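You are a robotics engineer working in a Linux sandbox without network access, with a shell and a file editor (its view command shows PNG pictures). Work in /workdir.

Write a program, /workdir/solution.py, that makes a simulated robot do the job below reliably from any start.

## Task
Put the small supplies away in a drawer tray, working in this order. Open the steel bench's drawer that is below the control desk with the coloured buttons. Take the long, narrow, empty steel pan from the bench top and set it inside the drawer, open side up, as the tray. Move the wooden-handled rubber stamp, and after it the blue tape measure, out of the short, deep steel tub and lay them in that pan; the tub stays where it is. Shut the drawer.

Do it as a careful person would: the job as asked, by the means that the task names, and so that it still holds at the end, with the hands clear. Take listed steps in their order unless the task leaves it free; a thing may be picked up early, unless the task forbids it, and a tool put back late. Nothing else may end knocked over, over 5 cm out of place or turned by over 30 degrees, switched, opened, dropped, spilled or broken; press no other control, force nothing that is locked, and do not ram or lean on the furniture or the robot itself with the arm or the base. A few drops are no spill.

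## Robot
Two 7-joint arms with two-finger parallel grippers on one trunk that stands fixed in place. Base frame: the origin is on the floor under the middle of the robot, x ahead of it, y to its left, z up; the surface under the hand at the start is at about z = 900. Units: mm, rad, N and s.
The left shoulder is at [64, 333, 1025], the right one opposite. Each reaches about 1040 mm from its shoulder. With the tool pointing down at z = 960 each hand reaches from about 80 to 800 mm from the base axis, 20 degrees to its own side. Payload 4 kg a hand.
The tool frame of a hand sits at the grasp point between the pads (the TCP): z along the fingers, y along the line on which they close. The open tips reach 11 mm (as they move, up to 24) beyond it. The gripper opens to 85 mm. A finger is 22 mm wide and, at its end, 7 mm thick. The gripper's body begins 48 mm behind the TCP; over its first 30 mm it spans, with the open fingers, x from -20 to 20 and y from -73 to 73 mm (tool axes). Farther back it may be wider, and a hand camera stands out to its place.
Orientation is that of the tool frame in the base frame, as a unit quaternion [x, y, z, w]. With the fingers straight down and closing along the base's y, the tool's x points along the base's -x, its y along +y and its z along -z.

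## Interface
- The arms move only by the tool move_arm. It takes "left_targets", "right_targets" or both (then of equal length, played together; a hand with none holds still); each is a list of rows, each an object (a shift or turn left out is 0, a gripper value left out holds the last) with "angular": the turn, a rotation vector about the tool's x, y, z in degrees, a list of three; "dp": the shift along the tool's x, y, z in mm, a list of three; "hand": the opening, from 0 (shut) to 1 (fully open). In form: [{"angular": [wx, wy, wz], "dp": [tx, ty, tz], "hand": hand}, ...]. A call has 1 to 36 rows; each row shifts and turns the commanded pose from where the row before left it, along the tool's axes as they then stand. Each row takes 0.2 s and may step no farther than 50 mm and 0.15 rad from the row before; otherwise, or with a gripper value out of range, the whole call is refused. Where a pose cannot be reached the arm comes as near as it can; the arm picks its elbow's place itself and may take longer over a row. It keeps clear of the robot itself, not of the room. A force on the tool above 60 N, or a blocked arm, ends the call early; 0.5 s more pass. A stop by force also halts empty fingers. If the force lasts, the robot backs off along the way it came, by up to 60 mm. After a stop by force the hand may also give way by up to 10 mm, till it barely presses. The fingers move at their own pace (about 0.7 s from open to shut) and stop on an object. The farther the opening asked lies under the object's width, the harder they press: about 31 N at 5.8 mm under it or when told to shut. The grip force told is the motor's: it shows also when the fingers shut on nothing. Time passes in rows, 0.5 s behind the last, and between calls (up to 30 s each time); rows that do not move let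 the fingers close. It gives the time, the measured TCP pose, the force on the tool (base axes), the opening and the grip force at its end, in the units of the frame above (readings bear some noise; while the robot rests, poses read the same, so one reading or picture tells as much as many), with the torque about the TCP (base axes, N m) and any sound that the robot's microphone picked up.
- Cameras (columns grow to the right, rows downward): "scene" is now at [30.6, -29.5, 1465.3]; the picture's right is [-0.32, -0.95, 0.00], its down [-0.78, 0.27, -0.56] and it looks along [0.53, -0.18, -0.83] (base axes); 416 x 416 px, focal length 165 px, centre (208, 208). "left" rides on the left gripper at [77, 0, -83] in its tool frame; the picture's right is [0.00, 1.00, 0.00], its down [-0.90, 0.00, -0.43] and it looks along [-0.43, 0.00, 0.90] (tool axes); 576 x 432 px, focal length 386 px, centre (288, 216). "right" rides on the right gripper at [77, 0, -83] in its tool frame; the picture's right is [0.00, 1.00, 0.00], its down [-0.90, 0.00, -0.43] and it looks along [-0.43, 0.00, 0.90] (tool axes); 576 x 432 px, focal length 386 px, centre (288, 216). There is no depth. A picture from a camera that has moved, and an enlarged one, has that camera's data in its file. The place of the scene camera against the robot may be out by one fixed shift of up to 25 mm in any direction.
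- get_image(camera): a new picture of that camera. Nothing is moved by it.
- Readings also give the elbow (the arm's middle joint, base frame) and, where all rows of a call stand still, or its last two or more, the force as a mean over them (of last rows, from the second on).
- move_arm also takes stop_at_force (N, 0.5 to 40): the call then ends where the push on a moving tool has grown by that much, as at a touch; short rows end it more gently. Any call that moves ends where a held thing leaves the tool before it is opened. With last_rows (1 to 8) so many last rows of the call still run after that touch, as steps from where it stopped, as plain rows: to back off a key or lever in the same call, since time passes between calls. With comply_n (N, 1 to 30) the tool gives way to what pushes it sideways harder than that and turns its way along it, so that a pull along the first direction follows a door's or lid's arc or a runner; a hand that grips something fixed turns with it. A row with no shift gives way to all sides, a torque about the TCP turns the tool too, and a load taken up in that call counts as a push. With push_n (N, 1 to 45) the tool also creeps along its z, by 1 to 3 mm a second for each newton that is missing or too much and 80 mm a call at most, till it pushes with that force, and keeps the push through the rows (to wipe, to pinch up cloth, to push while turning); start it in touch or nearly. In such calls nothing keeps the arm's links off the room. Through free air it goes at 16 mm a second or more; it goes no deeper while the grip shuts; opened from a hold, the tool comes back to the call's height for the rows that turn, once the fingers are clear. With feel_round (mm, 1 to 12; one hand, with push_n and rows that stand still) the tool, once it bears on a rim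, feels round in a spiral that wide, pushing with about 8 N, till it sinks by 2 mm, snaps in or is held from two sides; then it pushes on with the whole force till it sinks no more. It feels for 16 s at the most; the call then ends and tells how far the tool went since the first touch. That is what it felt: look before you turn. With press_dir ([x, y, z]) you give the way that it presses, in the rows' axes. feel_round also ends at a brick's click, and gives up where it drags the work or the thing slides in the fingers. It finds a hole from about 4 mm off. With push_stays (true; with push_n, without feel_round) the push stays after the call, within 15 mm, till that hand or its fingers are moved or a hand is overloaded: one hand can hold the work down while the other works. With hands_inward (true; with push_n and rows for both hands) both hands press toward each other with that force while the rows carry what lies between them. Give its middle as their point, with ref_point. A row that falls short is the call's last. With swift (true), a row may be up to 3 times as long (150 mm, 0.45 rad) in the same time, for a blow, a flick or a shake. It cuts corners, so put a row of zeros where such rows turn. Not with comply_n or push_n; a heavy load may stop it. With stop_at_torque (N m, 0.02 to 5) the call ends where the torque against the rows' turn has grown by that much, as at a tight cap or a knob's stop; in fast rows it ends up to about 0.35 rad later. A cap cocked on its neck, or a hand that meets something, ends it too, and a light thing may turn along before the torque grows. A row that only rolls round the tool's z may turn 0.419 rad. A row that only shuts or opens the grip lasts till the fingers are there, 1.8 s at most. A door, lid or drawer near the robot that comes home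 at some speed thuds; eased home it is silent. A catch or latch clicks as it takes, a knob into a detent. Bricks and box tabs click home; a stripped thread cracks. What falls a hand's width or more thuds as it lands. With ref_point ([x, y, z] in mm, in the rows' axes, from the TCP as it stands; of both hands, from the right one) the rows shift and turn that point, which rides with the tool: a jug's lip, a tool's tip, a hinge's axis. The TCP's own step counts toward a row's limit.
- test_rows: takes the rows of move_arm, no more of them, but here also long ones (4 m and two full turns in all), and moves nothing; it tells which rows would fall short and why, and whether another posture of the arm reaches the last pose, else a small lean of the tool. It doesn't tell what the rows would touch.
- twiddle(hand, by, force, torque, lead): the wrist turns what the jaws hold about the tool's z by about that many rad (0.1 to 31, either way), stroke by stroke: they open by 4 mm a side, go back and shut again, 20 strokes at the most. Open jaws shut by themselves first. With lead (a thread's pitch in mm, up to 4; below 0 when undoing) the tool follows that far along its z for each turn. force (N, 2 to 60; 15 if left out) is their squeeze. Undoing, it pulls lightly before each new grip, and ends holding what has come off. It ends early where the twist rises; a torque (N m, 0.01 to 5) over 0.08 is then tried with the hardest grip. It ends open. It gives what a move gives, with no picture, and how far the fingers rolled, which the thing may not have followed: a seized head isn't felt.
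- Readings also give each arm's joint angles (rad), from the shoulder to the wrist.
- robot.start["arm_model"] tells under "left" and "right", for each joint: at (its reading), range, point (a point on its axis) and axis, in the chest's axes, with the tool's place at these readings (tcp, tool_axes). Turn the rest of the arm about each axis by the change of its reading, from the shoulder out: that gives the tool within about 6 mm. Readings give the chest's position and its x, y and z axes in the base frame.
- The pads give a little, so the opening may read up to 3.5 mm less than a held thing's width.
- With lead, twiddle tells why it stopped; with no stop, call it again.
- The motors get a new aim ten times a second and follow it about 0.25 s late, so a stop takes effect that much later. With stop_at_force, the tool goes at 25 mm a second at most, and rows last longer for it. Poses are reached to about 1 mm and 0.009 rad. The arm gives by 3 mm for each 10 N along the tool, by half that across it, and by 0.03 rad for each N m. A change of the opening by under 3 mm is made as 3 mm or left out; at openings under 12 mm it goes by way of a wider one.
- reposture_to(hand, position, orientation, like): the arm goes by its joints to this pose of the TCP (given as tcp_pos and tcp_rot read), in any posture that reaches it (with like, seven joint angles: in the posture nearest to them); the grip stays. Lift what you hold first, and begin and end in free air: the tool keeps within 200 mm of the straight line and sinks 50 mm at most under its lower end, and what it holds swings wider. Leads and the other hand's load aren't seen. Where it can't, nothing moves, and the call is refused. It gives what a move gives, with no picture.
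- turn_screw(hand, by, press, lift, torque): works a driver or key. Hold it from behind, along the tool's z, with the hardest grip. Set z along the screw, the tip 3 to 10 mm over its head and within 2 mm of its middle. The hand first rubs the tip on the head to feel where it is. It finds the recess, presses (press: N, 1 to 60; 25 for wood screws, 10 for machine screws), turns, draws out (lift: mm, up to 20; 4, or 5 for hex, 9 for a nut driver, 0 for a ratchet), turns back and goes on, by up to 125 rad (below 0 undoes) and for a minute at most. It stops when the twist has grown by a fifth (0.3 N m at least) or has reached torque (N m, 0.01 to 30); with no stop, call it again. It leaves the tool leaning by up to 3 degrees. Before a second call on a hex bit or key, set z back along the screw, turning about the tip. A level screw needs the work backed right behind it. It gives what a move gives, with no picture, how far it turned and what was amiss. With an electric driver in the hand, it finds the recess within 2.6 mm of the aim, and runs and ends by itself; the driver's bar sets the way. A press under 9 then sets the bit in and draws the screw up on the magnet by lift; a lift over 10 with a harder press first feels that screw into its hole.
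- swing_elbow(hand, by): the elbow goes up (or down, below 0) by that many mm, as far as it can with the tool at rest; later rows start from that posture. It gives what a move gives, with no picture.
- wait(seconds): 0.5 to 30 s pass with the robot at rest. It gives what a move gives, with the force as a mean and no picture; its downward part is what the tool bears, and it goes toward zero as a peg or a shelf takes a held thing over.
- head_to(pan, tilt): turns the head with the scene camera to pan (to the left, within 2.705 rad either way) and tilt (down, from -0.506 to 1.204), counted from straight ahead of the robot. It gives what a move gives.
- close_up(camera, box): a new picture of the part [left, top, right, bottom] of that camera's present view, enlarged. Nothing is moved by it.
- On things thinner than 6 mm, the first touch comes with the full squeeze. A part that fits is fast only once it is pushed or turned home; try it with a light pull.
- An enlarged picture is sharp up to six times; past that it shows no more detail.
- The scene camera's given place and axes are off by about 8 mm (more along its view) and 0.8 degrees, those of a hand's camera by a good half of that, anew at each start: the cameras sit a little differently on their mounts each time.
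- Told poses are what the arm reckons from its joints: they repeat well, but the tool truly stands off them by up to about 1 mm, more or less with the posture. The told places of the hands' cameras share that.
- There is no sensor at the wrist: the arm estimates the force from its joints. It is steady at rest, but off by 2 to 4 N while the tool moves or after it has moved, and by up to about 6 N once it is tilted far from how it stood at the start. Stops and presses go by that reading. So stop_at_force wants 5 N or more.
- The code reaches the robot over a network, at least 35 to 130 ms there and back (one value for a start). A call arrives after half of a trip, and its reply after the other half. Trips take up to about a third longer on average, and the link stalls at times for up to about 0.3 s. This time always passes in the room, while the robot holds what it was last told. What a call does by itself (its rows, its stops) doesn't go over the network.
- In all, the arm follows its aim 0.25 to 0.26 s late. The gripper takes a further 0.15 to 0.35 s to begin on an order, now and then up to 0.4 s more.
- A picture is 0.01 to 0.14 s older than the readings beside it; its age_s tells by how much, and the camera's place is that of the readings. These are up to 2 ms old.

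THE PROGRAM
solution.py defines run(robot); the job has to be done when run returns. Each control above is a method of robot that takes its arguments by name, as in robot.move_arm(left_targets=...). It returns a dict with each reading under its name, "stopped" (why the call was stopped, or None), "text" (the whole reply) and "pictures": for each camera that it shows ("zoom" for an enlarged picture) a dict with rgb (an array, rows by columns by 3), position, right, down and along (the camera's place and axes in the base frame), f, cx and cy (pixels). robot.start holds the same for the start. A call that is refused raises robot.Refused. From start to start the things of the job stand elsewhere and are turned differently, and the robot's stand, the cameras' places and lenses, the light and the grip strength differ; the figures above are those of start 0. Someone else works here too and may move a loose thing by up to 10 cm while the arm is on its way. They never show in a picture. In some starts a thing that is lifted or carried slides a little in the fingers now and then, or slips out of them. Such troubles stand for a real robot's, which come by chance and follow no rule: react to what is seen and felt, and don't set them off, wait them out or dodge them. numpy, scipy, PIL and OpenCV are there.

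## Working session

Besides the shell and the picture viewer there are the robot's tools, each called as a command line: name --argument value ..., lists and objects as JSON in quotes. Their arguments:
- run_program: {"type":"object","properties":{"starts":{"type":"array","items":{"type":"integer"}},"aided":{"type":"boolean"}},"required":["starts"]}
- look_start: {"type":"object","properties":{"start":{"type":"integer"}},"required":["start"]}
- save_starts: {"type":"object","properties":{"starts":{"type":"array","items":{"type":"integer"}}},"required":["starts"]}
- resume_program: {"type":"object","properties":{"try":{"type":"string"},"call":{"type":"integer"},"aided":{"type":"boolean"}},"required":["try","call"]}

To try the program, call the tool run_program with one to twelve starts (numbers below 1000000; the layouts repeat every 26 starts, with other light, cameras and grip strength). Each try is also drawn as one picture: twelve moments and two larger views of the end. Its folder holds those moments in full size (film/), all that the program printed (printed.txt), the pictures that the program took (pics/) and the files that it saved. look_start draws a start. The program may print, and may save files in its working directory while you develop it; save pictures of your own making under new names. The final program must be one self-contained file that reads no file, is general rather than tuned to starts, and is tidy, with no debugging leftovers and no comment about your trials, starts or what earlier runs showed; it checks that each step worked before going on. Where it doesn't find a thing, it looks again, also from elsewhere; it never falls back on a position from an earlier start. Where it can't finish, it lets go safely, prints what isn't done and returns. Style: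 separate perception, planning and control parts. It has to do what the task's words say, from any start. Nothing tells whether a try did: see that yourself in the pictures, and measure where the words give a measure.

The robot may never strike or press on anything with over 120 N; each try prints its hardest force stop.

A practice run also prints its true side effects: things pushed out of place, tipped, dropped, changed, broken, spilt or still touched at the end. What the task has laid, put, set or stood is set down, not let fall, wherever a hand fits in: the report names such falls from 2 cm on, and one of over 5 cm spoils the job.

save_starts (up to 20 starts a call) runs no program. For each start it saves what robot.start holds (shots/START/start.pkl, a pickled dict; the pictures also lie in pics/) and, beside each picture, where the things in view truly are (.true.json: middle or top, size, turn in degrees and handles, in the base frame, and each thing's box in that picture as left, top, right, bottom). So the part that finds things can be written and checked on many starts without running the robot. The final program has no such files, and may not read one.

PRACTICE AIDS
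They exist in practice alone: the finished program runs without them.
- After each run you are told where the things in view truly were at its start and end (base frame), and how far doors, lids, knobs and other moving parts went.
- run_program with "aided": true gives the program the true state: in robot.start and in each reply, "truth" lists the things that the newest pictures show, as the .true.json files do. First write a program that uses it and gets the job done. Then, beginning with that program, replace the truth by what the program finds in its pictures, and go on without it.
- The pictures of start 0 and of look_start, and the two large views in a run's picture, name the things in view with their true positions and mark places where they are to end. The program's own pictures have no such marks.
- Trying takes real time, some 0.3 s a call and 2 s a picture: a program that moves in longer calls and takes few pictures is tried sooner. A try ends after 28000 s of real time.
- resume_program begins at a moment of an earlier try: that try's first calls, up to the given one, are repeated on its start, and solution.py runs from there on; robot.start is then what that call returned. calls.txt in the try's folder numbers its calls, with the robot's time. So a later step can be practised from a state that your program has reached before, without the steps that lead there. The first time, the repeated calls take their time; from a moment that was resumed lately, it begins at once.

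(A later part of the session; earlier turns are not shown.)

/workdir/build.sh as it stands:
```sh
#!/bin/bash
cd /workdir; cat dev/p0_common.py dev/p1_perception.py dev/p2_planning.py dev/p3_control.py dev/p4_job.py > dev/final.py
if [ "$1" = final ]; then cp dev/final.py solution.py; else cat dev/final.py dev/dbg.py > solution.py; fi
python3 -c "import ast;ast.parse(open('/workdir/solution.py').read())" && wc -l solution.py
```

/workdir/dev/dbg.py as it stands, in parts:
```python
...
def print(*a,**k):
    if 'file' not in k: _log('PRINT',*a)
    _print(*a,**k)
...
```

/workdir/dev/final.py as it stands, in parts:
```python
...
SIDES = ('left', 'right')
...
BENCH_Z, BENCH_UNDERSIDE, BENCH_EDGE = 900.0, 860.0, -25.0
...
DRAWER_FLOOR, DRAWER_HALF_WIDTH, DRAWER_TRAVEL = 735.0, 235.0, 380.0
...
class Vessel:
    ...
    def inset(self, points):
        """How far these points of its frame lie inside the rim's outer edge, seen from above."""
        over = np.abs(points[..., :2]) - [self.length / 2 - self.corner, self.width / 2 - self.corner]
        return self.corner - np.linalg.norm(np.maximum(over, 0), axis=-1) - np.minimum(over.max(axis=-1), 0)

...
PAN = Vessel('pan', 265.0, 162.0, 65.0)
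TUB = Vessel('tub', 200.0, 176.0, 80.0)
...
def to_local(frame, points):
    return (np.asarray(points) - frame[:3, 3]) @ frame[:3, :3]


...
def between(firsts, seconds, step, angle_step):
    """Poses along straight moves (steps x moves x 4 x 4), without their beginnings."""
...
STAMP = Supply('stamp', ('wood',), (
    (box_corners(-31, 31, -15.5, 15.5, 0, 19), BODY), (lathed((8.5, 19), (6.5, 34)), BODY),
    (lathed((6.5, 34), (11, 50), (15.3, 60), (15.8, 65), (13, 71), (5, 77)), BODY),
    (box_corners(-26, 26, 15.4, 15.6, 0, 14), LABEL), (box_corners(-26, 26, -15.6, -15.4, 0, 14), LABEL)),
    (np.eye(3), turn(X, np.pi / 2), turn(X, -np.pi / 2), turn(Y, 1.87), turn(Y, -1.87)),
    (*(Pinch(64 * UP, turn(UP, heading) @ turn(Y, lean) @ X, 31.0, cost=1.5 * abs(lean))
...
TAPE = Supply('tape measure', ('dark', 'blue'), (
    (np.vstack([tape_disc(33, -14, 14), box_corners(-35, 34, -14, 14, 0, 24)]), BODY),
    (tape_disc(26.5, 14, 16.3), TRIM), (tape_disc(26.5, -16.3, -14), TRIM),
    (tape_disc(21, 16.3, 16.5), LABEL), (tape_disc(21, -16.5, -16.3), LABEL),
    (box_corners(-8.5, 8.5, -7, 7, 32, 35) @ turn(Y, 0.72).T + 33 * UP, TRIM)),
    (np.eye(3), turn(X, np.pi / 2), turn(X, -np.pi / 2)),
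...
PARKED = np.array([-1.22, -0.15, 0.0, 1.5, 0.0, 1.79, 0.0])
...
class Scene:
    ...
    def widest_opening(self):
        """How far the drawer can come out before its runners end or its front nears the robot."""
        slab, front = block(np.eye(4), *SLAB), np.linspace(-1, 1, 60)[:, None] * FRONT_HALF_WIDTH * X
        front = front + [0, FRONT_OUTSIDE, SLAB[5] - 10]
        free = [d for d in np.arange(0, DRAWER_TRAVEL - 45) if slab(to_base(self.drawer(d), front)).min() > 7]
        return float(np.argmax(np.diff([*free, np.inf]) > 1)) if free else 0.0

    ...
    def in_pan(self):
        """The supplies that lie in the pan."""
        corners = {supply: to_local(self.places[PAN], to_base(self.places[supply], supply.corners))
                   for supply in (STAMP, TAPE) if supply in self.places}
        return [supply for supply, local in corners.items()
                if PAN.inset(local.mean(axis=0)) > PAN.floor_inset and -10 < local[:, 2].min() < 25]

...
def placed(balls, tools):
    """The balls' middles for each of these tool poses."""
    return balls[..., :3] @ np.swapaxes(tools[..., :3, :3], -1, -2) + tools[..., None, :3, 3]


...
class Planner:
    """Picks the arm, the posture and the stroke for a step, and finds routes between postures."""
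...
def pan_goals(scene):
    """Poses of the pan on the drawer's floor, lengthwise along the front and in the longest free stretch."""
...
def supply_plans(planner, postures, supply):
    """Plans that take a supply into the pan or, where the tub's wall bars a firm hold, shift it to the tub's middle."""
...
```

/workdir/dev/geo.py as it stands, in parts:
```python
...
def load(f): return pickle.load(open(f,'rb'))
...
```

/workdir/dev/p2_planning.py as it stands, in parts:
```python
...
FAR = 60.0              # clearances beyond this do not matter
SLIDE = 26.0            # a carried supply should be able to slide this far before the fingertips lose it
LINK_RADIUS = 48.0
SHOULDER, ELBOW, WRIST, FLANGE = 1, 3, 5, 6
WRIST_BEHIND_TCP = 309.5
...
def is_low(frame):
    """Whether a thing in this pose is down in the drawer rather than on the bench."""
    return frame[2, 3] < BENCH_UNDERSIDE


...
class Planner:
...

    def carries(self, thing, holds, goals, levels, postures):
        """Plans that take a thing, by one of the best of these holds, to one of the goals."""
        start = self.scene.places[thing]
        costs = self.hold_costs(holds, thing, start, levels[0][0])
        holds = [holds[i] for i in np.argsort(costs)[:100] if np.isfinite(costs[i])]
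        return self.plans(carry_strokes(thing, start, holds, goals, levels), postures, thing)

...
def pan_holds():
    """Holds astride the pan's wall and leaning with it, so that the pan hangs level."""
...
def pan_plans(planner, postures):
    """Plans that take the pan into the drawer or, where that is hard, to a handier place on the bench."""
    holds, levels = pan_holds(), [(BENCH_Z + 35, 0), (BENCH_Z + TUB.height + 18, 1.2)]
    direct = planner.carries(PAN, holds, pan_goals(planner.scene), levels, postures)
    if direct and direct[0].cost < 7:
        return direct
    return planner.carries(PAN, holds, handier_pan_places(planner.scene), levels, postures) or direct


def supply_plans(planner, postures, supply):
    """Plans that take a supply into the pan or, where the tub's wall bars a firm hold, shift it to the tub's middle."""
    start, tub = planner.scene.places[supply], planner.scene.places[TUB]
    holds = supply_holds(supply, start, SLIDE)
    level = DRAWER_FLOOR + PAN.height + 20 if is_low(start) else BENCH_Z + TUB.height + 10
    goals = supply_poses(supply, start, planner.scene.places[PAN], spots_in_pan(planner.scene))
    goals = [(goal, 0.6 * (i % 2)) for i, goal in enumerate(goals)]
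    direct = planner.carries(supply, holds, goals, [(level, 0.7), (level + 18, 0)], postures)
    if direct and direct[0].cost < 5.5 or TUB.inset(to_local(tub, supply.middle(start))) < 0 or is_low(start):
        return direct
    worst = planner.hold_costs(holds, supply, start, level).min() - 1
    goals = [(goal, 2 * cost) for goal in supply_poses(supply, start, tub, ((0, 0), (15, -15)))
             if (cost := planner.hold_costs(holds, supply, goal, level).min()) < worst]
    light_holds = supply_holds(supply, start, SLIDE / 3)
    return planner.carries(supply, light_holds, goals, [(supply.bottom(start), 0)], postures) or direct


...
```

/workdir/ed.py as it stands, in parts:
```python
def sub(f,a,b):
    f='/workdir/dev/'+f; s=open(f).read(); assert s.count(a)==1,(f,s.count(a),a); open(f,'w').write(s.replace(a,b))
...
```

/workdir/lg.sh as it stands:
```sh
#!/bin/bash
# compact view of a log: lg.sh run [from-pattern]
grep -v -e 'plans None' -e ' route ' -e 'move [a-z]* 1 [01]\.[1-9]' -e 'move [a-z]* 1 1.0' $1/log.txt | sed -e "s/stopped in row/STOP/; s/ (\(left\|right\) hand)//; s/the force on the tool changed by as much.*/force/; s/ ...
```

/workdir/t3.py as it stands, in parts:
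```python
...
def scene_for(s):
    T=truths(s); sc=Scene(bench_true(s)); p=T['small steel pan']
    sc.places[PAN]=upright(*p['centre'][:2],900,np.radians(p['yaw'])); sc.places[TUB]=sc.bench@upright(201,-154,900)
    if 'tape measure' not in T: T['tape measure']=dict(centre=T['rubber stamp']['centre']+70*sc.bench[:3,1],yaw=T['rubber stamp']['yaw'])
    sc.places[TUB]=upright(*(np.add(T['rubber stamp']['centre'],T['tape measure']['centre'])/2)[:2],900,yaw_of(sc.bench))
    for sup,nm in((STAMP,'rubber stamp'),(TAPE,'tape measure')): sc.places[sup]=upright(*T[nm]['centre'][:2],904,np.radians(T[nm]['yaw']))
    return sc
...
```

run_program --starts '[7824]' --aided true

```text
start 7824: the program ran to its end; ended at 323 s after 161 calls; force stops 0; side effects: none; picture: runs/037_start7824/film.png
truly, at the start (base frame, mm): stationery drawer middle [697.0, -315.0, 771.0], slid to 0.0 (shut 0.0, open 380.0); small steel pan middle [410.0, -518.0, 932.0], turned -166.0 degrees; rubber stamp middle [838.0, -173.0, 943.0], turned -135.0 degrees; small pan top [410.0, -518.0, 904.0], turned -166.0 degrees; tape measure middle [788.0, -123.0, 937.0], turned -135.0 degrees; front flap of the packing case middle [540.0, -688.0, 1141.0], turned to 100.0 degrees (shut 0.0, open 125.0); scrap tub middle [813.0, -148.0, 940.0], turned -135.0 degrees; left flap of the packing case middle [776.0, -688.0, 1137.0], turned to 100.0 degrees (shut 0.0, open 125.0)
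truly, at the end (base frame, mm): stationery drawer middle [697.0, -315.0, 771.0], slid to -0.0 (shut 0.0, open 380.0); small steel pan middle [797.0, -306.0, 767.0], turned -135.0 degrees; rubber stamp middle [835.0, -268.0, 778.0], turned -134.0 degrees; tape measure middle [761.0, -342.0, 772.0], turned -135.0 degrees; front flap of the packing case middle [540.0, -688.0, 1141.0], turned to 100.0 degrees (shut 0.0, open 125.0)
truly, parts that move: stationery drawer slides from 0 (shut) to 380 (open) mm: 0 at the start, 0 to 327.6 on the way, -0 at the end; front flap of the packing case turns from 0 (shut) to 125 (open) degrees: 100 at the start, 100 to 100 on the way, 100 at the end; left flap of the packing case turns from 0 (shut) to 125 (open) degrees: 100 at the start, 100 to 100 on the way, 100 at the end; right flap of the packing case turns from 0 (shut) to 125 (open) degrees: 100 at the start, 100 to 100 on the way, 100 at the end; emergency stop slides from 0 (shut) to 9 (open) mm: 0 at the start, 0 to 0 on the way, 0 at the end; count zero button slides from 0 (shut) to 5 (open) mm: -0 at the start, -0 to -0 on the way, -0 at the end; reset button slides from 0 (shut) to 5 (open) mm: -0 at the start, -0 to -0 on the way, -0 at the end; stop button slides from 0 (shut) to 5 (open) mm: -0 at the start, -0 to -0 on the way, -0 at the end
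wall 322s cpu 50s pics 32
```

```bash
cd /workdir && ./lg.sh runs/037_start7824 200 | sed -n '/find tape/,$p' | head -70; cat > solution.py <<'E'
import json, numpy as np, cv2
def run(robot):
    s=robot.start
    print('t',s['t'],s['right_tcp_pos'],s['right_tcp_rot'],s['right_gripper_width'],s['right_force'],s['right_grasp_force'])
    for cam in ('right','scene'):
        r=robot.get_image(camera=cam)
        cv2.imwrite(f'probe_{cam}.png',r['pictures'][cam]['rgb'][...,::-1])
        for t in r.get('truth') or []:
            if t['name'] in('tape measure','scrap tub'): print(cam,t['name'],t['centre'],t['yaw'],t['tilt'])
E
```

```text
[ 125.3 #64] find tape measure [12, 13] score 0.65 [787.5, -122.1, 937.0] err [-0.5, 0.9, 0.0] yaw 0.4 tilt 0/1 1.4s
[ 125.3 #64] plans stamp 3600 20 right cost 2.26 (1.36) grip [840.0, -173.0, 961.0] tilt 29 w 31.0 end [604.0, -38.0, 796.0] gap 9.2 0.9s
[ 135.4 #69] follow stamp [14] score 0.75 [0.5, 0.5, 0.0] err [-1.0, 1.4, -0.5] yaw -0.4 tilt 0/0
[ 137.7 #70]   move right 2  {sf: 9} tcp [814.2, -164.6, 1009.5] F [0.9, 0.0, 0.1] w 47.2  
[ 137.7 #71] follow stamp [15] score 0.76 [0.5, -1.0, 0.0] err [-1.0, -0.1, -0.5] yaw -0.4 tilt 0/0
[ 140.6 #72]   move right 2  {sf: 9} tcp [840.0, -174.0, 960.4] F [2.2, -0.7, 3.0] w 47.2  
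[ 142.3 #73]   move right 1 0.0 tcp [840.0, -173.4, 961.4] F [1.4, -0.8, 1.9] w 30.1 g 22.8  
[ 144.8 #74]   move right 10  tcp [825.4, -170.0, 1071.9] F [-0.8, 0.7, 0.3] w 30.1  
[ 146.5 #75]   move right 5  tcp [748.2, -126.2, 1072.1] F [0.0, 0.1, 1.6] w 30.1  
[ 148.2 #76]   move right 5  tcp [677.4, -81.8, 1068.7] F [0.4, 0.6, 0.3] w 30.1  
[ 149.8 #77]   move right 5  tcp [604.1, -38.0, 1065.4] F [0.3, -0.6, 0.5] w 30.1  
[ 149.8 #78] outline pan [16] score 0.73 [563.6, -72.5, 735.0] err [-1.4, 1.5, -0.5] yaw 0.1 tilt 0/0 0.2s
[ 149.8 #78] outline pan [16] score 0.73 [563.6, -72.5, 735.0] err [-1.4, 1.5, -0.5] yaw 0.1 tilt 0/0 0.3s
[ 162.2 #79]   move right 10  {sf: 7} tcp [604.9, -37.8, 796.3] F [1.1, 0.3, 2.6] w 30.1 STOP 10: force
[ 165.6 #81]   move right 8  tcp [582.6, -31.3, 885.9] F [0.8, -0.1, 0.6] w 47.6  
[ 169.5 #84] outline pan [17] score 0.89 [564.3, -72.8, 735.0] err [-0.7, 1.2, -0.5] yaw 0.1 tilt 0/0 1.1s
[ 169.5 #84] find stamp [17] score 0.71 [602.3, -36.8, 777.5] err [-0.7, 0.2, -0.5] yaw -0.6 tilt 0/0 0.7s
[ 172.7 #86] find stamp [17, 18] score 0.73 [602.3, -36.8, 777.5] err [-0.7, 0.2, -0.5] yaw -0.6 tilt 0/0 1.3s
[ 172.7 #86] find tape measure [17, 18] score 0.42 [462.3, -125.3, 775.4] err [-325.7, -2.3, -161.6] yaw 74.9 tilt 19/1 1.2s
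[ 180.3 #89] outline tub [19] score 0.92 [811.8, -147.1, 900.0] err [-1.2, 0.9, 0.0] yaw -0.1 tilt 0/0 0.7s
[ 180.3 #89] find tape measure [19] score 0.72 [787.8, -122.1, 937.0] err [-0.2, 0.9, 0.0] yaw 0.0 tilt 0/1 0.7s
[ 183.4 #91] find tape measure [19, 20] score 0.68 [787.8, -122.6, 937.0] err [-0.2, 0.4, 0.0] yaw 0.0 tilt 0/1 1.3s
[ 183.4 #91] find stamp [19, 20] score 0.25 [683.3, -79.7, 915.8] err [80.3, -42.7, 137.8] yaw -1.0 tilt 90/0 1.1s
[ 183.4 #91] plans tape measure 3168 36 right cost 10.51 (7.22) grip [775.0, -136.0, 972.0] tilt 19 w 32.5 end [515.0, -123.0, 807.0] gap 2.6 2.4s
[ 183.4 #91] plans tape measure 1584 20 right cost 6.90 (4.89) grip [782.0, -129.0, 977.0] tilt 30 w 32.5 end [806.0, -153.0, 977.0] gap 3.6 0.6s
[ 199.4 #96] follow tape measure [21] score 0.67 [-0.5, -1.0, 0.0] err [-0.7, -0.6, 0.0] yaw 1.4 tilt 0/1
[ 201.7 #97]   move right 2  {sf: 9} tcp [762.2, -148.7, 1024.4] F [1.8, -0.1, 4.2] w 40.2  
[ 201.7 #98] follow tape measure [22] score 0.64 [1.0, -0.5, 0.0] err [0.8, -0.1, 0.0] yaw 0.0 tilt 0/1
[ 204.6 #99]   move right 2  {sf: 9} tcp [782.4, -128.1, 977.4] F [0.2, -0.6, 3.4] w 40.2  
[ 205.8 #100]   move right 1 0.0 tcp [782.3, -128.2, 977.4] F [-0.2, -0.8, 3.5] w 31.8 g 22.7  
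[ 206.5 #101]   move right 1  tcp [782.1, -128.2, 977.5] F [-0.5, -1.1, 1.5] w 31.8  
[ 207.3 #102]   move right 1  tcp [790.3, -136.7, 980.9] F [1.8, -1.1, 3.3] w 31.8  
[ 208.1 #103]   move right 1  tcp [797.0, -145.4, 980.6] F [-0.6, 2.1, 5.0] w 31.8  
[ 208.8 #104]   move right 1  tcp [805.3, -152.7, 980.5] F [-1.0, 1.0, 5.5] w 31.8  
[ 213.3 #106]   move right 7  tcp [789.8, -169.5, 1066.2] F [1.7, -0.4, 3.5] w 40.9  
[ 218.9 #110] outline pan [23] score 0.95 [564.4, -74.6, 735.0] err [-0.6, -0.6, -0.5] yaw 0.1 tilt 0/0 0.9s
[ 223.7 #113] outline tub [24] score 0.90 [811.9, -148.1, 900.0] err [-1.1, -0.1, 0.0] yaw 0.0 tilt 0/0 0.7s
[ 223.7 #113] find tape measure [24] score 0.73 [810.9, -146.6, 937.0] err [-0.1, 0.4, 0.0] yaw 0.4 tilt 0/1 0.7s
[ 226.4 #115] find tape measure [24, 25] score 0.74 [810.4, -147.1, 937.0] err [-0.6, -0.1, 0.0] yaw -0.6 tilt 0/1 1.3s
[ 226.4 #115] find stamp [24, 25] score 0.34 [679.4, -77.6, 938.5] err [76.4, -40.6, 160.5] yaw 9.6 tilt 0/0 1.3s
[ 226.4 #115] plans tape measure 3600 20 right cost 1.12 (0.80) grip [810.0, -147.0, 951.0] tilt 30 w 32.5 end [527.0, -112.0, 786.0] gap 8.7 1.1s
[ 233.2 #119] follow tape measure [26] score 0.70 [0.0, 0.0, 0.0] err [-0.6, -0.1, 0.0] yaw -0.6 tilt 0/1
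[ 235.6 #120]   move right 2  {sf: 9} tcp [790.4, -167.4, 998.0] F [0.7, 0.0, 0.9] w 48.6  
[ 235.6 #121] follow tape measure [27] score 0.67 [0.5, 0.0, 0.0] err [-0.1, -0.1, 0.0] yaw -0.6 tilt 0/1
[ 238.4 #122]   move right 2  {sf: 9} tcp [810.2, -147.6, 951.2] F [1.8, -1.7, 2.8] w 48.6  
[ 239.8 #123]   move right 1 0.0 tcp [810.1, -147.9, 950.9] F [1.9, -1.3, 3.2] w 31.8 g 22.9  
[ 242.3 #124]   move right 10  tcp [799.5, -145.5, 1060.6] F [2.6, -0.7, -1.9] w 31.8  
[ 243.9 #125]   move right 5  tcp [708.3, -134.3, 1059.2] F [0.3, 0.2, 0.6] w 31.8  
[ 245.5 #126]   move right 5  tcp [621.6, -123.6, 1054.8] F [1.5, 0.6, -0.6] w 31.8  
[ 247.0 #127]   move right 5  tcp [527.3, -111.2, 1054.7] F [2.6, 0.3, 0.4] w 31.8  
[ 247.0 #128] outline pan [28] score 0.76 [563.1, -74.1, 735.0] err [-1.9, -0.1, -0.5] yaw -0.3 tilt 0/0 0.2s
[ 247.0 #128] outline pan [28] score 0.76 [563.2, -74.2, 735.0] err [-1.8, -0.2, -0.5] yaw -0.3 tilt 0/0 0.3s
[ 259.4 #129]   move right 10  {sf: 7} tcp [527.9, -111.0, 786.1] F [0.1, 0.0, 0.5] w 31.8 STOP 10: force
[ 262.9 #131]   move right 8  tcp [510.6, -128.0, 874.7] F [0.9, -1.8, 2.6] w 48.3  
[ 267.1 #134] outline pan [29] score 0.92 [563.7, -74.0, 735.0] err [-1.3, -0.0, 0.5] yaw -0.0 tilt 0/0 1.0s
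[ 267.1 #134] find tape measure [29] score 0.73 [527.7, -110.5, 772.0] err [-1.3, -0.5, 0.0] yaw 0.4 tilt 0/1 0.7s
[ 270.6 #136] find tape measure [29, 30] score 0.72 [528.2, -110.5, 772.0] err [-0.8, -0.5, 0.0] yaw 0.0 tilt 0/1 1.3s
[ 270.6 #136] find stamp [29, 30] score 0.73 [601.7, -38.0, 777.5] err [-1.3, -1.0, -0.5] yaw -1.4 tilt 0/0 1.3s
[ 270.6 #136] plans drawer 360 16 right cost 0.90 (0.18) grip [327.0, 52.0, 793.0] tilt 41 w 12.0 end [558.0, -179.0, 793.0] gap 11.2 0.3s
[ 285.6 #142]   move right 3  {sf: 12} tcp [327.0, 51.3, 792.9] F [1.4, 0.7, 1.9] w 33.9  
[ 286.8 #143]   move right 1 0.0 tcp [327.4, 50.8, 793.4] F [2.8, -1.9, 3.6] w 11.5 g 23.2  
[ 291.6 #144]   move right 21  {'comply_n': 8} tcp [534.3, -156.0, 793.0] F [-15.6, 8.7, 4.5] w 11.5  
[ 293.5 #145]   move right 7  tcp [551.1, -172.7, 792.9] F [-16.8, 10.4, 6.7] w 11.5  
[ 295.9 #146]   move right 9  tcp [557.4, -179.3, 793.0] F [-18.6, 11.6, 4.2] w 11.5  
[ 297.4 #147]   move right 5  tcp [559.4, -181.2, 793.1] F [-20.9, 12.0, 5.8] w 11.5  ['heard: thud']
[ 299.0 #148]   move right 5  tcp [560.0, -181.3, 792.4] F [-24.6, 14.9, 4.5] w 11.5  
[ 300.6 #149]   move right 5  tcp [561.4, -181.7, 790.9] F [-27.1, 16.7, 1.4] w 11.5  
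[ 302.1 #150]   move right 5  tcp [562.7, -182.2, 789.3] F [-27.2, 19.5, 0.0] w 11.5  
[ 303.1 #151]   move right 2  tcp [562.7, -182.2, 789.3] F [-18.6, 16.6, -2.8] w 11.5  
[ 306.2 #153]   move right 5  tcp [544.6, -168.3, 843.4] F [1.9, 0.4, 1.2] w 31.8  
```

resume_program --try "036_start7824" --call 124 --aided true

```text
start 7824: the program ran to its end; ended at 244 s after 2 calls; force stops 0; side effects: tape measure is still touched; picture: runs/038_start7824/film.png
truly, at the start (base frame, mm): stationery drawer middle [697.0, -315.0, 771.0], slid to 0.0 (shut 0.0, open 380.0); small steel pan middle [410.0, -518.0, 932.0], turned -166.0 degrees; rubber stamp middle [838.0, -173.0, 943.0], turned -135.0 degrees; small pan top [410.0, -518.0, 904.0], turned -166.0 degrees; tape measure middle [788.0, -123.0, 937.0], turned -135.0 degrees; front flap of the packing case middle [540.0, -688.0, 1141.0], turned to 100.0 degrees (shut 0.0, open 125.0); scrap tub middle [813.0, -148.0, 940.0], turned -135.0 degrees; left flap of the packing case middle [776.0, -688.0, 1137.0], turned to 100.0 degrees (shut 0.0, open 125.0)
truly, at the end (base frame, mm): stationery drawer middle [465.0, -83.0, 771.0], slid to 329.1 (shut 0.0, open 380.0); small steel pan middle [564.0, -73.0, 768.0], turned -135.0 degrees; inside of the stationery drawer top [506.0, -124.0, 735.0], turned -135.0 degrees; rubber stamp middle [601.0, -37.0, 778.0], turned -135.0 degrees; small pan top [564.0, -73.0, 739.0], turned -135.0 degrees; tape measure middle [812.0, -147.0, 938.0], turned -134.0 degrees; scrap tub middle [813.0, -148.0, 940.0], turned -135.0 degrees; wrapped pizza middle [1215.0, -133.0, 910.0], turned -147.0 degrees; duct tape middle [453.0, -283.0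, 759.0], turned -135.0 degrees
truly, parts that move: stationery drawer slides from 0 (shut) to 380 (open) mm: 0 at the start, 0 to 329.1 on the way, 329.1 at the end; front flap of the packing case turns from 0 (shut) to 125 (open) degrees: 100 at the start, 100 to 100 on the way, 100 at the end; left flap of the packing case turns from 0 (shut) to 125 (open) degrees: 100 at the start, 100 to 100 on the way, 100 at the end; right flap of the packing case turns from 0 (shut) to 125 (open) degrees: 100 at the start, 100 to 100 on the way, 100 at the end; emergency stop slides from 0 (shut) to 9 (open) mm: 0 at the start, 0 to 0 on the way, 0 at the end; pitch dial turns from 0 (shut) to 100 (open) degrees: 100 at the start, 100 to 100 on the way, 100 at the end; speed dial turns from 0 (shut) to 100 (open) degrees: 50 at the start, 50 to 50 on the way, 50 at the end
t 243.7 [811.5, -147.1, 950.8] [0.887, 0.381, 0.241, -0.103] 31.8 [-0.7, -0.1, 2.9] 22.8
right tape measure [812.0, -147.0, 938.0] -134.0 0
right scrap tub [813.0, -148.0, 940.0] -135.0 0
scene tape measure [812.0, -147.0, 938.0] -134.0 0
scene scrap tub [813.0, -148.0, 940.0] -135.0 0
```

resume_program --try "036_start7824" --call 125 --aided true

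```text
start 7824: the program ran to its end; ended at 246 s after 2 calls; force stops 0; side effects: tape measure is still touched; picture: runs/039_start7824/film.png
truly, at the start (base frame, mm): stationery drawer middle [697.0, -315.0, 771.0], slid to 0.0 (shut 0.0, open 380.0); small steel pan middle [410.0, -518.0, 932.0], turned -166.0 degrees; rubber stamp middle [838.0, -173.0, 943.0], turned -135.0 degrees; small pan top [410.0, -518.0, 904.0], turned -166.0 degrees; tape measure middle [788.0, -123.0, 937.0], turned -135.0 degrees; front flap of the packing case middle [540.0, -688.0, 1141.0], turned to 100.0 degrees (shut 0.0, open 125.0); scrap tub middle [813.0, -148.0, 940.0], turned -135.0 degrees; left flap of the packing case middle [776.0, -688.0, 1137.0], turned to 100.0 degrees (shut 0.0, open 125.0)
truly, at the end (base frame, mm): stationery drawer middle [465.0, -83.0, 771.0], slid to 329.1 (shut 0.0, open 380.0); small steel pan middle [564.0, -73.0, 768.0], turned -135.0 degrees; inside of the stationery drawer top [506.0, -124.0, 735.0], turned -135.0 degrees; rubber stamp middle [601.0, -37.0, 778.0], turned -135.0 degrees; small pan top [564.0, -73.0, 739.0], turned -135.0 degrees; tape measure middle [804.0, -146.0, 1047.0], turned -133.0 degrees; scrap tub middle [813.0, -148.0, 940.0], turned -135.0 degrees; wrapped pizza middle [1215.0, -133.0, 910.0], turned -147.0 degrees
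truly, parts that move: stationery drawer slides from 0 (shut) to 380 (open) mm: 0 at the start, 0 to 329.1 on the way, 329.1 at the end; front flap of the packing case turns from 0 (shut) to 125 (open) degrees: 100 at the start, 100 to 100 on the way, 100 at the end; left flap of the packing case turns from 0 (shut) to 125 (open) degrees: 100 at the start, 100 to 100 on the way, 100 at the end
t 246.2 [801.1, -145.1, 1059.7] [0.857, 0.394, 0.329, -0.043] 31.8 [3.2, 0.6, 0.4] 22.8
right tape measure [804.0, -146.0, 1047.0] -133.0 13
right scrap tub [813.0, -148.0, 940.0] -135.0 0
scene tape measure [804.0, -146.0, 1047.0] -133.0 13
scene scrap tub [813.0, -148.0, 940.0] -135.0 0
```

resume_program --try "036_start7824" --call 126 --aided true

```text
start 7824: the program ran to its end; ended at 249 s after 2 calls; force stops 0; side effects: tape measure is still touched; picture: runs/040_start7824/film.png
truly, at the start (base frame, mm): stationery drawer middle [697.0, -315.0, 771.0], slid to 0.0 (shut 0.0, open 380.0); small steel pan middle [410.0, -518.0, 932.0], turned -166.0 degrees; rubber stamp middle [838.0, -173.0, 943.0], turned -135.0 degrees; small pan top [410.0, -518.0, 904.0], turned -166.0 degrees; tape measure middle [788.0, -123.0, 937.0], turned -135.0 degrees; front flap of the packing case middle [540.0, -688.0, 1141.0], turned to 100.0 degrees (shut 0.0, open 125.0); scrap tub middle [813.0, -148.0, 940.0], turned -135.0 degrees; left flap of the packing case middle [776.0, -688.0, 1137.0], turned to 100.0 degrees (shut 0.0, open 125.0)
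truly, at the end (base frame, mm): stationery drawer middle [465.0, -83.0, 771.0], slid to 329.1 (shut 0.0, open 380.0); small steel pan middle [564.0, -73.0, 768.0], turned -135.0 degrees; inside of the stationery drawer top [506.0, -124.0, 735.0], turned -135.0 degrees; rubber stamp middle [601.0, -37.0, 778.0], turned -135.0 degrees; small pan top [564.0, -73.0, 739.0], turned -135.0 degrees; tape measure middle [724.0, -131.0, 1012.0], turned -133.0 degrees; scrap tub middle [789.0, -149.0, 940.0], turned -138.0 degrees; duct tape middle [453.0, -283.0, 759.0], turned -135.0 degrees
truly, parts that move: stationery drawer slides from 0 (shut) to 380 (open) mm: 0 at the start, 0 to 329.1 on the way, 329.1 at the end; front flap of the packing case turns from 0 (shut) to 125 (open) degrees: 100 at the start, 100 to 100 on the way, 100 at the end; left flap of the packing case turns from 0 (shut) to 125 (open) degrees: 100 at the start, 100 to 100 on the way, 100 at the end
t 248.6 [710.0, -134.1, 1058.7] [0.869, 0.387, 0.303, -0.059] 31.8 [1.4, -0.3, 1.2] 22.8
right tape measure [724.0, -131.0, 1012.0] -133.0 15
right scrap tub [789.0, -149.0, 940.0] -138.0 0
scene tape measure [724.0, -131.0, 1012.0] -133.0 15
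scene scrap tub [789.0, -149.0, 940.0] -138.0 0
```

resume_program --try "036_start7824" --call 127 --aided true

```text
start 7824: the program ran to its end; ended at 250 s after 2 calls; force stops 0; side effects: tape measure is still touched; picture: runs/041_start7824/film.png
truly, at the start (base frame, mm): stationery drawer middle [697.0, -315.0, 771.0], slid to 0.0 (shut 0.0, open 380.0); small steel pan middle [410.0, -518.0, 932.0], turned -166.0 degrees; rubber stamp middle [838.0, -173.0, 943.0], turned -135.0 degrees; small pan top [410.0, -518.0, 904.0], turned -166.0 degrees; tape measure middle [788.0, -123.0, 937.0], turned -135.0 degrees; front flap of the packing case middle [540.0, -688.0, 1141.0], turned to 100.0 degrees (shut 0.0, open 125.0); scrap tub middle [813.0, -148.0, 940.0], turned -135.0 degrees; left flap of the packing case middle [776.0, -688.0, 1137.0], turned to 100.0 degrees (shut 0.0, open 125.0)
truly, at the end (base frame, mm): stationery drawer middle [465.0, -83.0, 771.0], slid to 329.1 (shut 0.0, open 380.0); small steel pan middle [564.0, -73.0, 768.0], turned -135.0 degrees; inside of the stationery drawer top [506.0, -124.0, 735.0], turned -135.0 degrees; rubber stamp middle [601.0, -37.0, 778.0], turned -135.0 degrees; small pan top [564.0, -73.0, 739.0], turned -135.0 degrees; tape measure middle [622.0, -123.0, 1041.0], turned -135.0 degrees; scrap tub middle [813.0, -148.0, 940.0], turned -135.0 degrees; duct tape middle [453.0, -283.0, 759.0], turned -135.0 degrees; masking tape middle [333.0, -177.0, 747.0], turned -135.0 degrees
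truly, parts that move: stationery drawer slides from 0 (shut) to 380 (open) mm: 0 at the start, 0 to 329.1 on the way, 329.1 at the end; front flap of the packing case turns from 0 (shut) to 125 (open) degrees: 100 at the start, 100 to 100 on the way, 100 at the end; left flap of the packing case turns from 0 (shut) to 125 (open) degrees: 100 at the start, 100 to 100 on the way, 100 at the end
t 249.5 [621.4, -122.5, 1054.9] [0.89, 0.374, 0.242, -0.102] 31.8 [-0.3, -0.4, -0.3] 22.8
right tape measure [622.0, -123.0, 1041.0] -135.0 0
right scrap tub [813.0, -148.0, 940.0] -135.0 0
scene tape measure [622.0, -123.0, 1041.0] -135.0 0
scene scrap tub [813.0, -148.0, 940.0] -135.0 0
```

```bash
cd /workdir && cp dev/good_033.py solution.py && cat t3.py | sed -n 1,40p; echo ------; cat t23.py; echo ------; cat t18.py; ls shots | tr '\n' ' '; nproc
```

```text
import pickle,glob,json,sys,time
exec(open('/workdir/dev/final.py').read())
src=open('/workdir/dev/ev.py').read().split('\n',2)[2]; exec(src)
def scene_for(s):
    T=truths(s); sc=Scene(bench_true(s)); p=T['small steel pan']
    sc.places[PAN]=upright(*p['centre'][:2],900,np.radians(p['yaw'])); sc.places[TUB]=sc.bench@upright(201,-154,900)
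    if 'tape measure' not in T: T['tape measure']=dict(centre=T['rubber stamp']['centre']+70*sc.bench[:3,1],yaw=T['rubber stamp']['yaw'])
    sc.places[TUB]=upright(*(np.add(T['rubber stamp']['centre'],T['tape measure']['centre'])/2)[:2],900,yaw_of(sc.bench))
    for sup,nm in((STAMP,'rubber stamp'),(TAPE,'tape measure')): sc.places[sup]=upright(*T[nm]['centre'][:2],904,np.radians(T[nm]['yaw']))
    return sc
def show(name,pl,strokes,handled,post):
    t=time.time(); r=pl.plans(strokes,post,handled); t=time.time()-t
    if not r: print('  ',name,len(strokes),'NONE',round(t,1)); return None
    p=r[0]; s=p.stroke; g=s.poses[s.grip]; t2=time.time(); ro=pl.route(p.side,post,p.posture,hand_balls(round(s.opening),14))
    print('  ',name,len(strokes),len(r),p.side,f'cost {p.cost:.1f} ({s.cost:.1f}) z {g[2,3]:.0f} tilt {np.degrees(np.arccos(-g[2,2])):.0f} w {s.width} gap {pl.hand_gap(s,handled,12):.1f} {t:.1f}s route',None if ro is None else len(ro),round(time.time()-t2,1)); return p
if __name__=='__main__':
  for s in map(int,sys.argv[1:]):
    st=load(f'/workdir/shots/{s}/start.pkl'); sc=scene_for(s); pl=Planner(st,sc); post={x:PARKED for x in SIDES}; w=sc.widest_opening(); print(s,'widest',w)
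    p=show('open',pl,slide_strokes(sc,w),DRAWER,post)
    sc.opening=w if p is None else gap(p.stroke.poses[1],p.stroke.poses[2])[0]; sc.rolls=[(-160,-164,760),(-150,-324,783)]
    p=show(f'pan {sc.opening:.0f}',pl,carry_strokes(PAN,sc.places[PAN],pl.best_holds(pan_holds(),PAN,35),pan_goals(sc),[(925,0),(998,1.2)]),PAN,post)
    sc.places[PAN]=pan_goals(sc)[0][0]
    for sup in(STAMP,TAPE):
        t=time.time(); a=sc.places[sup]; S=carry_strokes(sup,a,pl.best_holds(supply_holds(sup,a),sup,86),supply_goals(sc,sup,a),[(990,0)])
        p=show(f'{sup.name} {time.time()-t:.1f}s',pl,S,sup,post)
        if p: sc.places[sup]=p.stroke.poses[p.stroke.release]@p.stroke.hold
    show('shut',pl,slide_strokes(sc,0),DRAWER,post)
------
exec(open('t3.py').read().split("if __name__")[0])
cv2.setNumThreads(1)
rng=np.random.default_rng(int(sys.argv[1])); n=int(sys.argv[2])
for s in map(int,sys.argv[3:]):
  st=load(f'/workdir/shots/{s}/start.pkl')
  for k in range(n):
    sc=scene_for(s); pl=Planner(st,sc); post={x:PARKED for x in SIDES}
    sc.opening=sc.widest_opening(); sc.rolls=[(-160,-164,760),(-150,-324,783)]; sc.places[PAN]=pan_goals(sc)[0][0]
    sup=TAPE
    if sup is TAPE: sc.places[STAMP]=supply_poses(STAMP,sc.places[STAMP],sc.places[PAN],[(52,0)])[0]
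    while True:
        x,y=rng.uniform(-55,55),rng.uniform(-45,45); f=sup.resting(turn(UP,rng.uniform(0,6.28))@sup.rests[rng.integers(1,3)],*to_base(sc.places[TUB],(x,y,4)))
        C=to_base(f,sup.corners); C[:,2]=np.maximum(C[:,2],912)
        if clearance(sc.solids(sup),C,0)>-1 and TUB.inset(to_local(sc.places[TUB],C)).min()>22: break
    sc.places[sup]=f; o=f'{s} {sup.name[:5]} ({x:.0f},{y:.0f})'; T=0
    for i in range(5):
        t=time.process_time(); r=supply_plans(pl,post,sup); drag=not r
        if drag: r=drag_plans(pl,post,sup)
        T=max(T,time.process_time()-t)
        if not r: o+=' NONE'; break
        q=r[0].stroke; g=q.poses[q.grip]
        sc.places[sup]=shifted(sc.places[sup],(q.poses[3]-q.poses[2])[:3,3]) if drag else q.poses[q.release]@q.hold
        o+=f' {"DRAG" if drag else "carry"} {r[0].side[0]}{r[0].cost:.1f} t{np.degrees(np.arccos(min(-g[2,2],1))):.0f}'
        if sup in sc.in_pan(): o+=' ok'; break
        m=to_local(sc.places[TUB],sup.middle(sc.places[sup])); o+=f'>({m[0]:.0f},{m[1]:.0f})'
    print(o,f'{T:.0f}s',flush=True)
------
exec(open('t3.py').read().split("if __name__")[0])
cv2.setNumThreads(1)
rng=np.random.default_rng(int(sys.argv[1])); moves=int(sys.argv[2])
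dense=np.vstack([resample(PAN.ring(i,z),5)[0] for i,z in [(0,63),(7,64),*np.linspace((14.5,64),(26,2),30)]])
for s in map(int,sys.argv[3:]):
  st=load(f'/workdir/shots/{s}/start.pkl'); o=''; T=0
  for k in range(moves+1):
    sc=scene_for(s); pl=Planner(st,sc); post={x:PARKED for x in SIDES}
    sc.opening=sc.widest_opening(); sc.rolls=[(-160,-164,760),(-150,-324,783)]; p0=sc.places[PAN]
    while k:
        a=rng.uniform(0,6.28); p=shifted(p0,rng.uniform(50,100)*np.array([np.cos(a),np.sin(a),0]))@upright(0,0,0,rng.uniform(-.35,.35))
        P=to_base(p,dense[::7])
        if clearance(sc.solids(PAN)[1:],P,0)>5 and to_local(sc.bench,to_base(p,PAN.ring(26,0)))[:,1].max()<BENCH_EDGE: sc.places[PAN]=p; break
    o+=' |'
    for i in range(4):
        t=time.process_time(); r=pan_plans(pl,post); T=max(T,time.process_time()-t)
        if not r: o+=' NONE'; break
        q=r[0].stroke; F=np.array(q.poses[q.grip:q.release+1])@q.hold
        path=np.vstack([between(F[j:j+1],F[j+1:j+2],6,0.03)[:,0] for j in range(len(F)-1)])
        g=min(shell(TUB,sc.places[TUB])(to_base(f,dense)).min() for f in path)
        o+=f' {r[0].side[0]}{r[0].cost:.1f} L{F[1][2,3]-900:.0f} g{min(g,99):.0f}'; sc.places[PAN]=F[-1]
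        if is_low(F[-1]): break
        o+='>'
  print(s,o,f'{T:.0f}s',flush=True)
0 1 10 11 12 13 14 15 16 17 18 19 2 20 21 22 23 24 25 26 27 28 29 3 30 31 4 5 5212 6 7 8 9 2
```

```bash
cd /workdir && cat > t24.py <<'E'
exec(open('t3.py').read().split("if __name__")[0])
cv2.setNumThreads(1)
seen=set()
for s in range(26):
    sc=scene_for(s); key=tuple((sc.bench[:2,3]/10).round())
    if key in seen: continue
    seen.add(key)
    if len(seen)%2!=int(sys.argv[1]): continue
    st=load(f'/workdir/shots/{s}/start.pkl'); pl=Planner(st,sc); post={x:PARKED for x in SIDES}
    sc.opening=sc.widest_opening(); sc.rolls=[(-160,-164,760),(-150,-324,783)]; sc.places[PAN]=pan_goals(sc)[0][0]
    o=f'{s} {sc.places[TUB][:2,3].round()}'; T=0
    for sup in (STAMP,TAPE):
        o+=' | '+sup.name[:5]
        for i in range(4):
            t=time.process_time(); r=supply_plans(pl,post,sup); T=max(T,time.process_time()-t)
            if not r: o+=' NONE'; break
            q=r[0].stroke; g=q.poses[q.grip]; F=np.array(q.poses[q.grip:q.release+1])@q.hold
            sc.places[sup]=F[-1]
            path=np.vstack([between(F[j:j+1],F[j+1:j+2],3,0.03)[:,0] for j in range(1,len(F)-2)])
            L=to_local(sc.places[TUB],placed(sup.corners,path)); over=(TUB.inset(L)>0)&(TUB.inset(L)<8)
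            room=L[over][:,2].min()-80 if over.any() else 99
            o+=f' {r[0].side[0]}{r[0].cost:.1f} z{g[2,3]:.0f} t{np.degrees(np.arccos(min(-g[2,2],1))):.0f} room {room:.0f}'
            if sup in sc.in_pan(): break
            o+=' >'
    print(o,f'{T:.0f}s',flush=True)
E
./build.sh final; (OMP_NUM_THREADS=1 python t24.py 0 > a.txt & OMP_NUM_THREADS=1 python t24.py 1 > b.txt; wait); cat a.txt b.txt
```

```text
1877 solution.py
1 [ 778. -113.] | stamp r2.1 z961 t28 room 28 | tape  r6.3 z971 t19 room 99 > r1.5 z951 t26 room 28 8s
4 [813. -78.] | stamp r2.7 z961 t32 room 28 | tape  r7.8 z977 t30 room 99 > r2.0 z951 t26 room 28 8s
6 [573. 248.] | stamp l0.8 z960 t0 room 28 | tape  l5.2 z937 t0 room 28 6s
20 [644. 248.] | stamp l1.1 z960 t10 room 28 | tape  l3.0 z949 t0 room 99 > l0.9 z951 t10 room 28 19s
0 [ 848. -113.] | stamp r3.5 z962 t36 room 28 | tape  r8.8 z977 t34 room 99 > r2.5 z951 t34 room 28 4s
2 [778. -42.] | stamp r2.2 z961 t28 room 28 | tape  r7.4 z977 t30 room 99 > r1.3 z951 t26 room 28 11s
5 [742. -78.] | stamp r2.1 z961 t24 room 28 | tape  r5.3 z971 t19 room 99 > r1.3 z951 t19 room 28 13s
10 [ 813. -148.] | stamp r2.5 z961 t28 room 28 | tape  r7.7 z977 t30 room 99 > r1.5 z951 t26 room 28 7s
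```

```bash
cd /workdir && cat ed.py && python - <<'E'
exec(open('/workdir/ed.py').read())
sub('dev/p2_planning.py',"""SLIDE = 26.0            # a carried supply should be able to slide this far before the fingertips lose it
""","""SLIDE = 26.0            # a carried supply should be able to slide this far before the fingertips lose it
HEADROOMS = ((10, 2.2), (30, 1.4), (55, 0))     # over a rim, with their costs: a load that has slid should still pass
""")
sub('dev/p2_planning.py',"""    holds, levels = pan_holds(), [(BENCH_Z + 35, 0), (BENCH_Z + TUB.height + 18, 1.2)]
""","""    over_tub = [(BENCH_Z + TUB.height + room, 1.2 + cost) for room, cost in HEADROOMS[1:]]
    holds, levels = pan_holds(), [(BENCH_Z + 35, 0), *over_tub]
""")
sub('dev/p2_planning.py',"""    level = DRAWER_FLOOR + PAN.height + 20 if is_low(start) else BENCH_Z + TUB.height + 10
""","""    rim = DRAWER_FLOOR + PAN.height if is_low(start) else BENCH_Z + TUB.height
    levels, level = [(rim + room, cost) for room, cost in HEADROOMS], rim + HEADROOMS[0][0]
""")
sub('dev/p2_planning.py',"goals, [(level, 0.7), (level + 18, 0)], postures)","goals, levels, postures)")
E
./build.sh final; (OMP_NUM_THREADS=1 python t24.py 0 > a.txt & OMP_NUM_THREADS=1 python t24.py 1 > b.txt; wait); cat a.txt b.txt
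```

```text
def sub(f,a,b):
    f='/workdir/dev/'+f; s=open(f).read(); assert s.count(a)==1,(f,s.count(a),a); open(f,'w').write(s.replace(a,b))
def cut(f,a,b,new):
    f='/workdir/dev/'+f; s=open(f).read(); i=s.index(a); j=len(s) if b is None else s.index(b,i); open(f,'w').write(s[:i]+new+s[j:])
1877 solution.py
1 [ 778. -113.] | stamp r2.1 z961 t28 room 28 | tape  r6.3 z971 t19 room 99 > r1.5 z951 t26 room 28 8s
4 [813. -78.] | stamp r2.7 z961 t32 room 28 | tape  r7.8 z977 t30 room 99 > r2.0 z951 t26 room 28 8s
6 [573. 248.] | stamp l0.8 z960 t0 room 28 | tape  l5.2 z937 t0 room 28 5s
20 [644. 248.] | stamp l1.1 z960 t10 room 28 | tape  l3.0 z949 t0 room 99 > l0.9 z951 t10 room 28 18s
0 [ 848. -113.] | stamp r3.5 z962 t36 room 28 | tape  r8.8 z977 t34 room 99 > r2.5 z951 t34 room 28 4s
2 [778. -42.] | stamp r2.2 z961 t28 room 28 | tape  r7.4 z977 t30 room 99 > r1.3 z951 t26 room 28 11s
5 [742. -78.] | stamp r2.1 z961 t24 room 28 | tape  r5.3 z971 t19 room 99 > r1.3 z951 t19 room 28 13s
10 [ 813. -148.] | stamp r2.5 z961 t28 room 28 | tape  r7.7 z977 t30 room 99 > r1.5 z951 t26 room 28 7sTraceback (most recent call last):
  File "<stdin>", line 2, in <module>
  File "<string>", line 2, in sub
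FileNotFoundError: [Errno 2] No such file or directory: '/workdir/dev/dev/p2_planning.py'
```

```bash
cd /workdir && python - <<'E'
exec(open('/workdir/ed.py').read())
sub('p2_planning.py',"""SLIDE = 26.0            # a carried supply should be able to slide this far before the fingertips lose it
""","""SLIDE = 26.0            # a carried supply should be able to slide this far before the fingertips lose it
HEADROOMS = ((10, 2.2), (30, 1.4), (55, 0))     # over a rim, with their costs: a load that has slid should still pass
""")
sub('p2_planning.py',"""    holds, levels = pan_holds(), [(BENCH_Z + 35, 0), (BENCH_Z + TUB.height + 18, 1.2)]
""","""    over_tub = [(BENCH_Z + TUB.height + room, 1.2 + cost) for room, cost in HEADROOMS[1:]]
    holds, levels = pan_holds(), [(BENCH_Z + 35, 0), *over_tub]
""")
sub('p2_planning.py',"""    level = DRAWER_FLOOR + PAN.height + 20 if is_low(start) else BENCH_Z + TUB.height + 10
""","""    rim = DRAWER_FLOOR + PAN.height if is_low(start) else BENCH_Z + TUB.height
    levels, level = [(rim + room, cost) for room, cost in HEADROOMS], rim + HEADROOMS[0][0]
""")
sub('p2_planning.py',"goals, [(level, 0.7), (level + 18, 0)], postures)","goals, levels, postures)")
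E
./build.sh final; (OMP_NUM_THREADS=1 python t24.py 0 > a.txt & OMP_NUM_THREADS=1 python t24.py 1 > b.txt; wait); cat a.txt b.txt
```

```text
1880 solution.py
1 [ 778. -113.] | stamp r2.1 z961 t28 room 55 | tape  r6.3 z971 t19 room 99 > r1.5 z951 t26 room 55 6s
4 [813. -78.] | stamp r2.7 z961 t32 room 55 | tape  r7.8 z977 t30 room 99 > r2.0 z951 t26 room 55 9s
6 [573. 248.] | stamp l0.8 z960 t0 room 55 | tape  l3.3 z972 t0 room 99 > l0.7 z951 t10 room 55 15s
20 [644. 248.] | stamp l1.1 z960 t10 room 55 | tape  l3.0 z949 t0 room 99 > l0.9 z951 t19 room 55 18s
0 [ 848. -113.] | stamp r3.5 z962 t36 room 55 | tape  r8.8 z977 t34 room 99 > r2.5 z951 t34 room 55 4s
2 [778. -42.] | stamp r2.2 z961 t28 room 55 | tape  r7.4 z977 t30 room 99 > r1.3 z951 t26 room 55 10s
5 [742. -78.] | stamp r2.1 z961 t24 room 55 | tape  r5.3 z971 t19 room 99 > r1.3 z951 t19 room 55 11s
10 [ 813. -148.] | stamp r2.5 z961 t28 room 55 | tape  r7.7 z977 t30 room 99 > r1.5 z951 t26 room 55 7s
```

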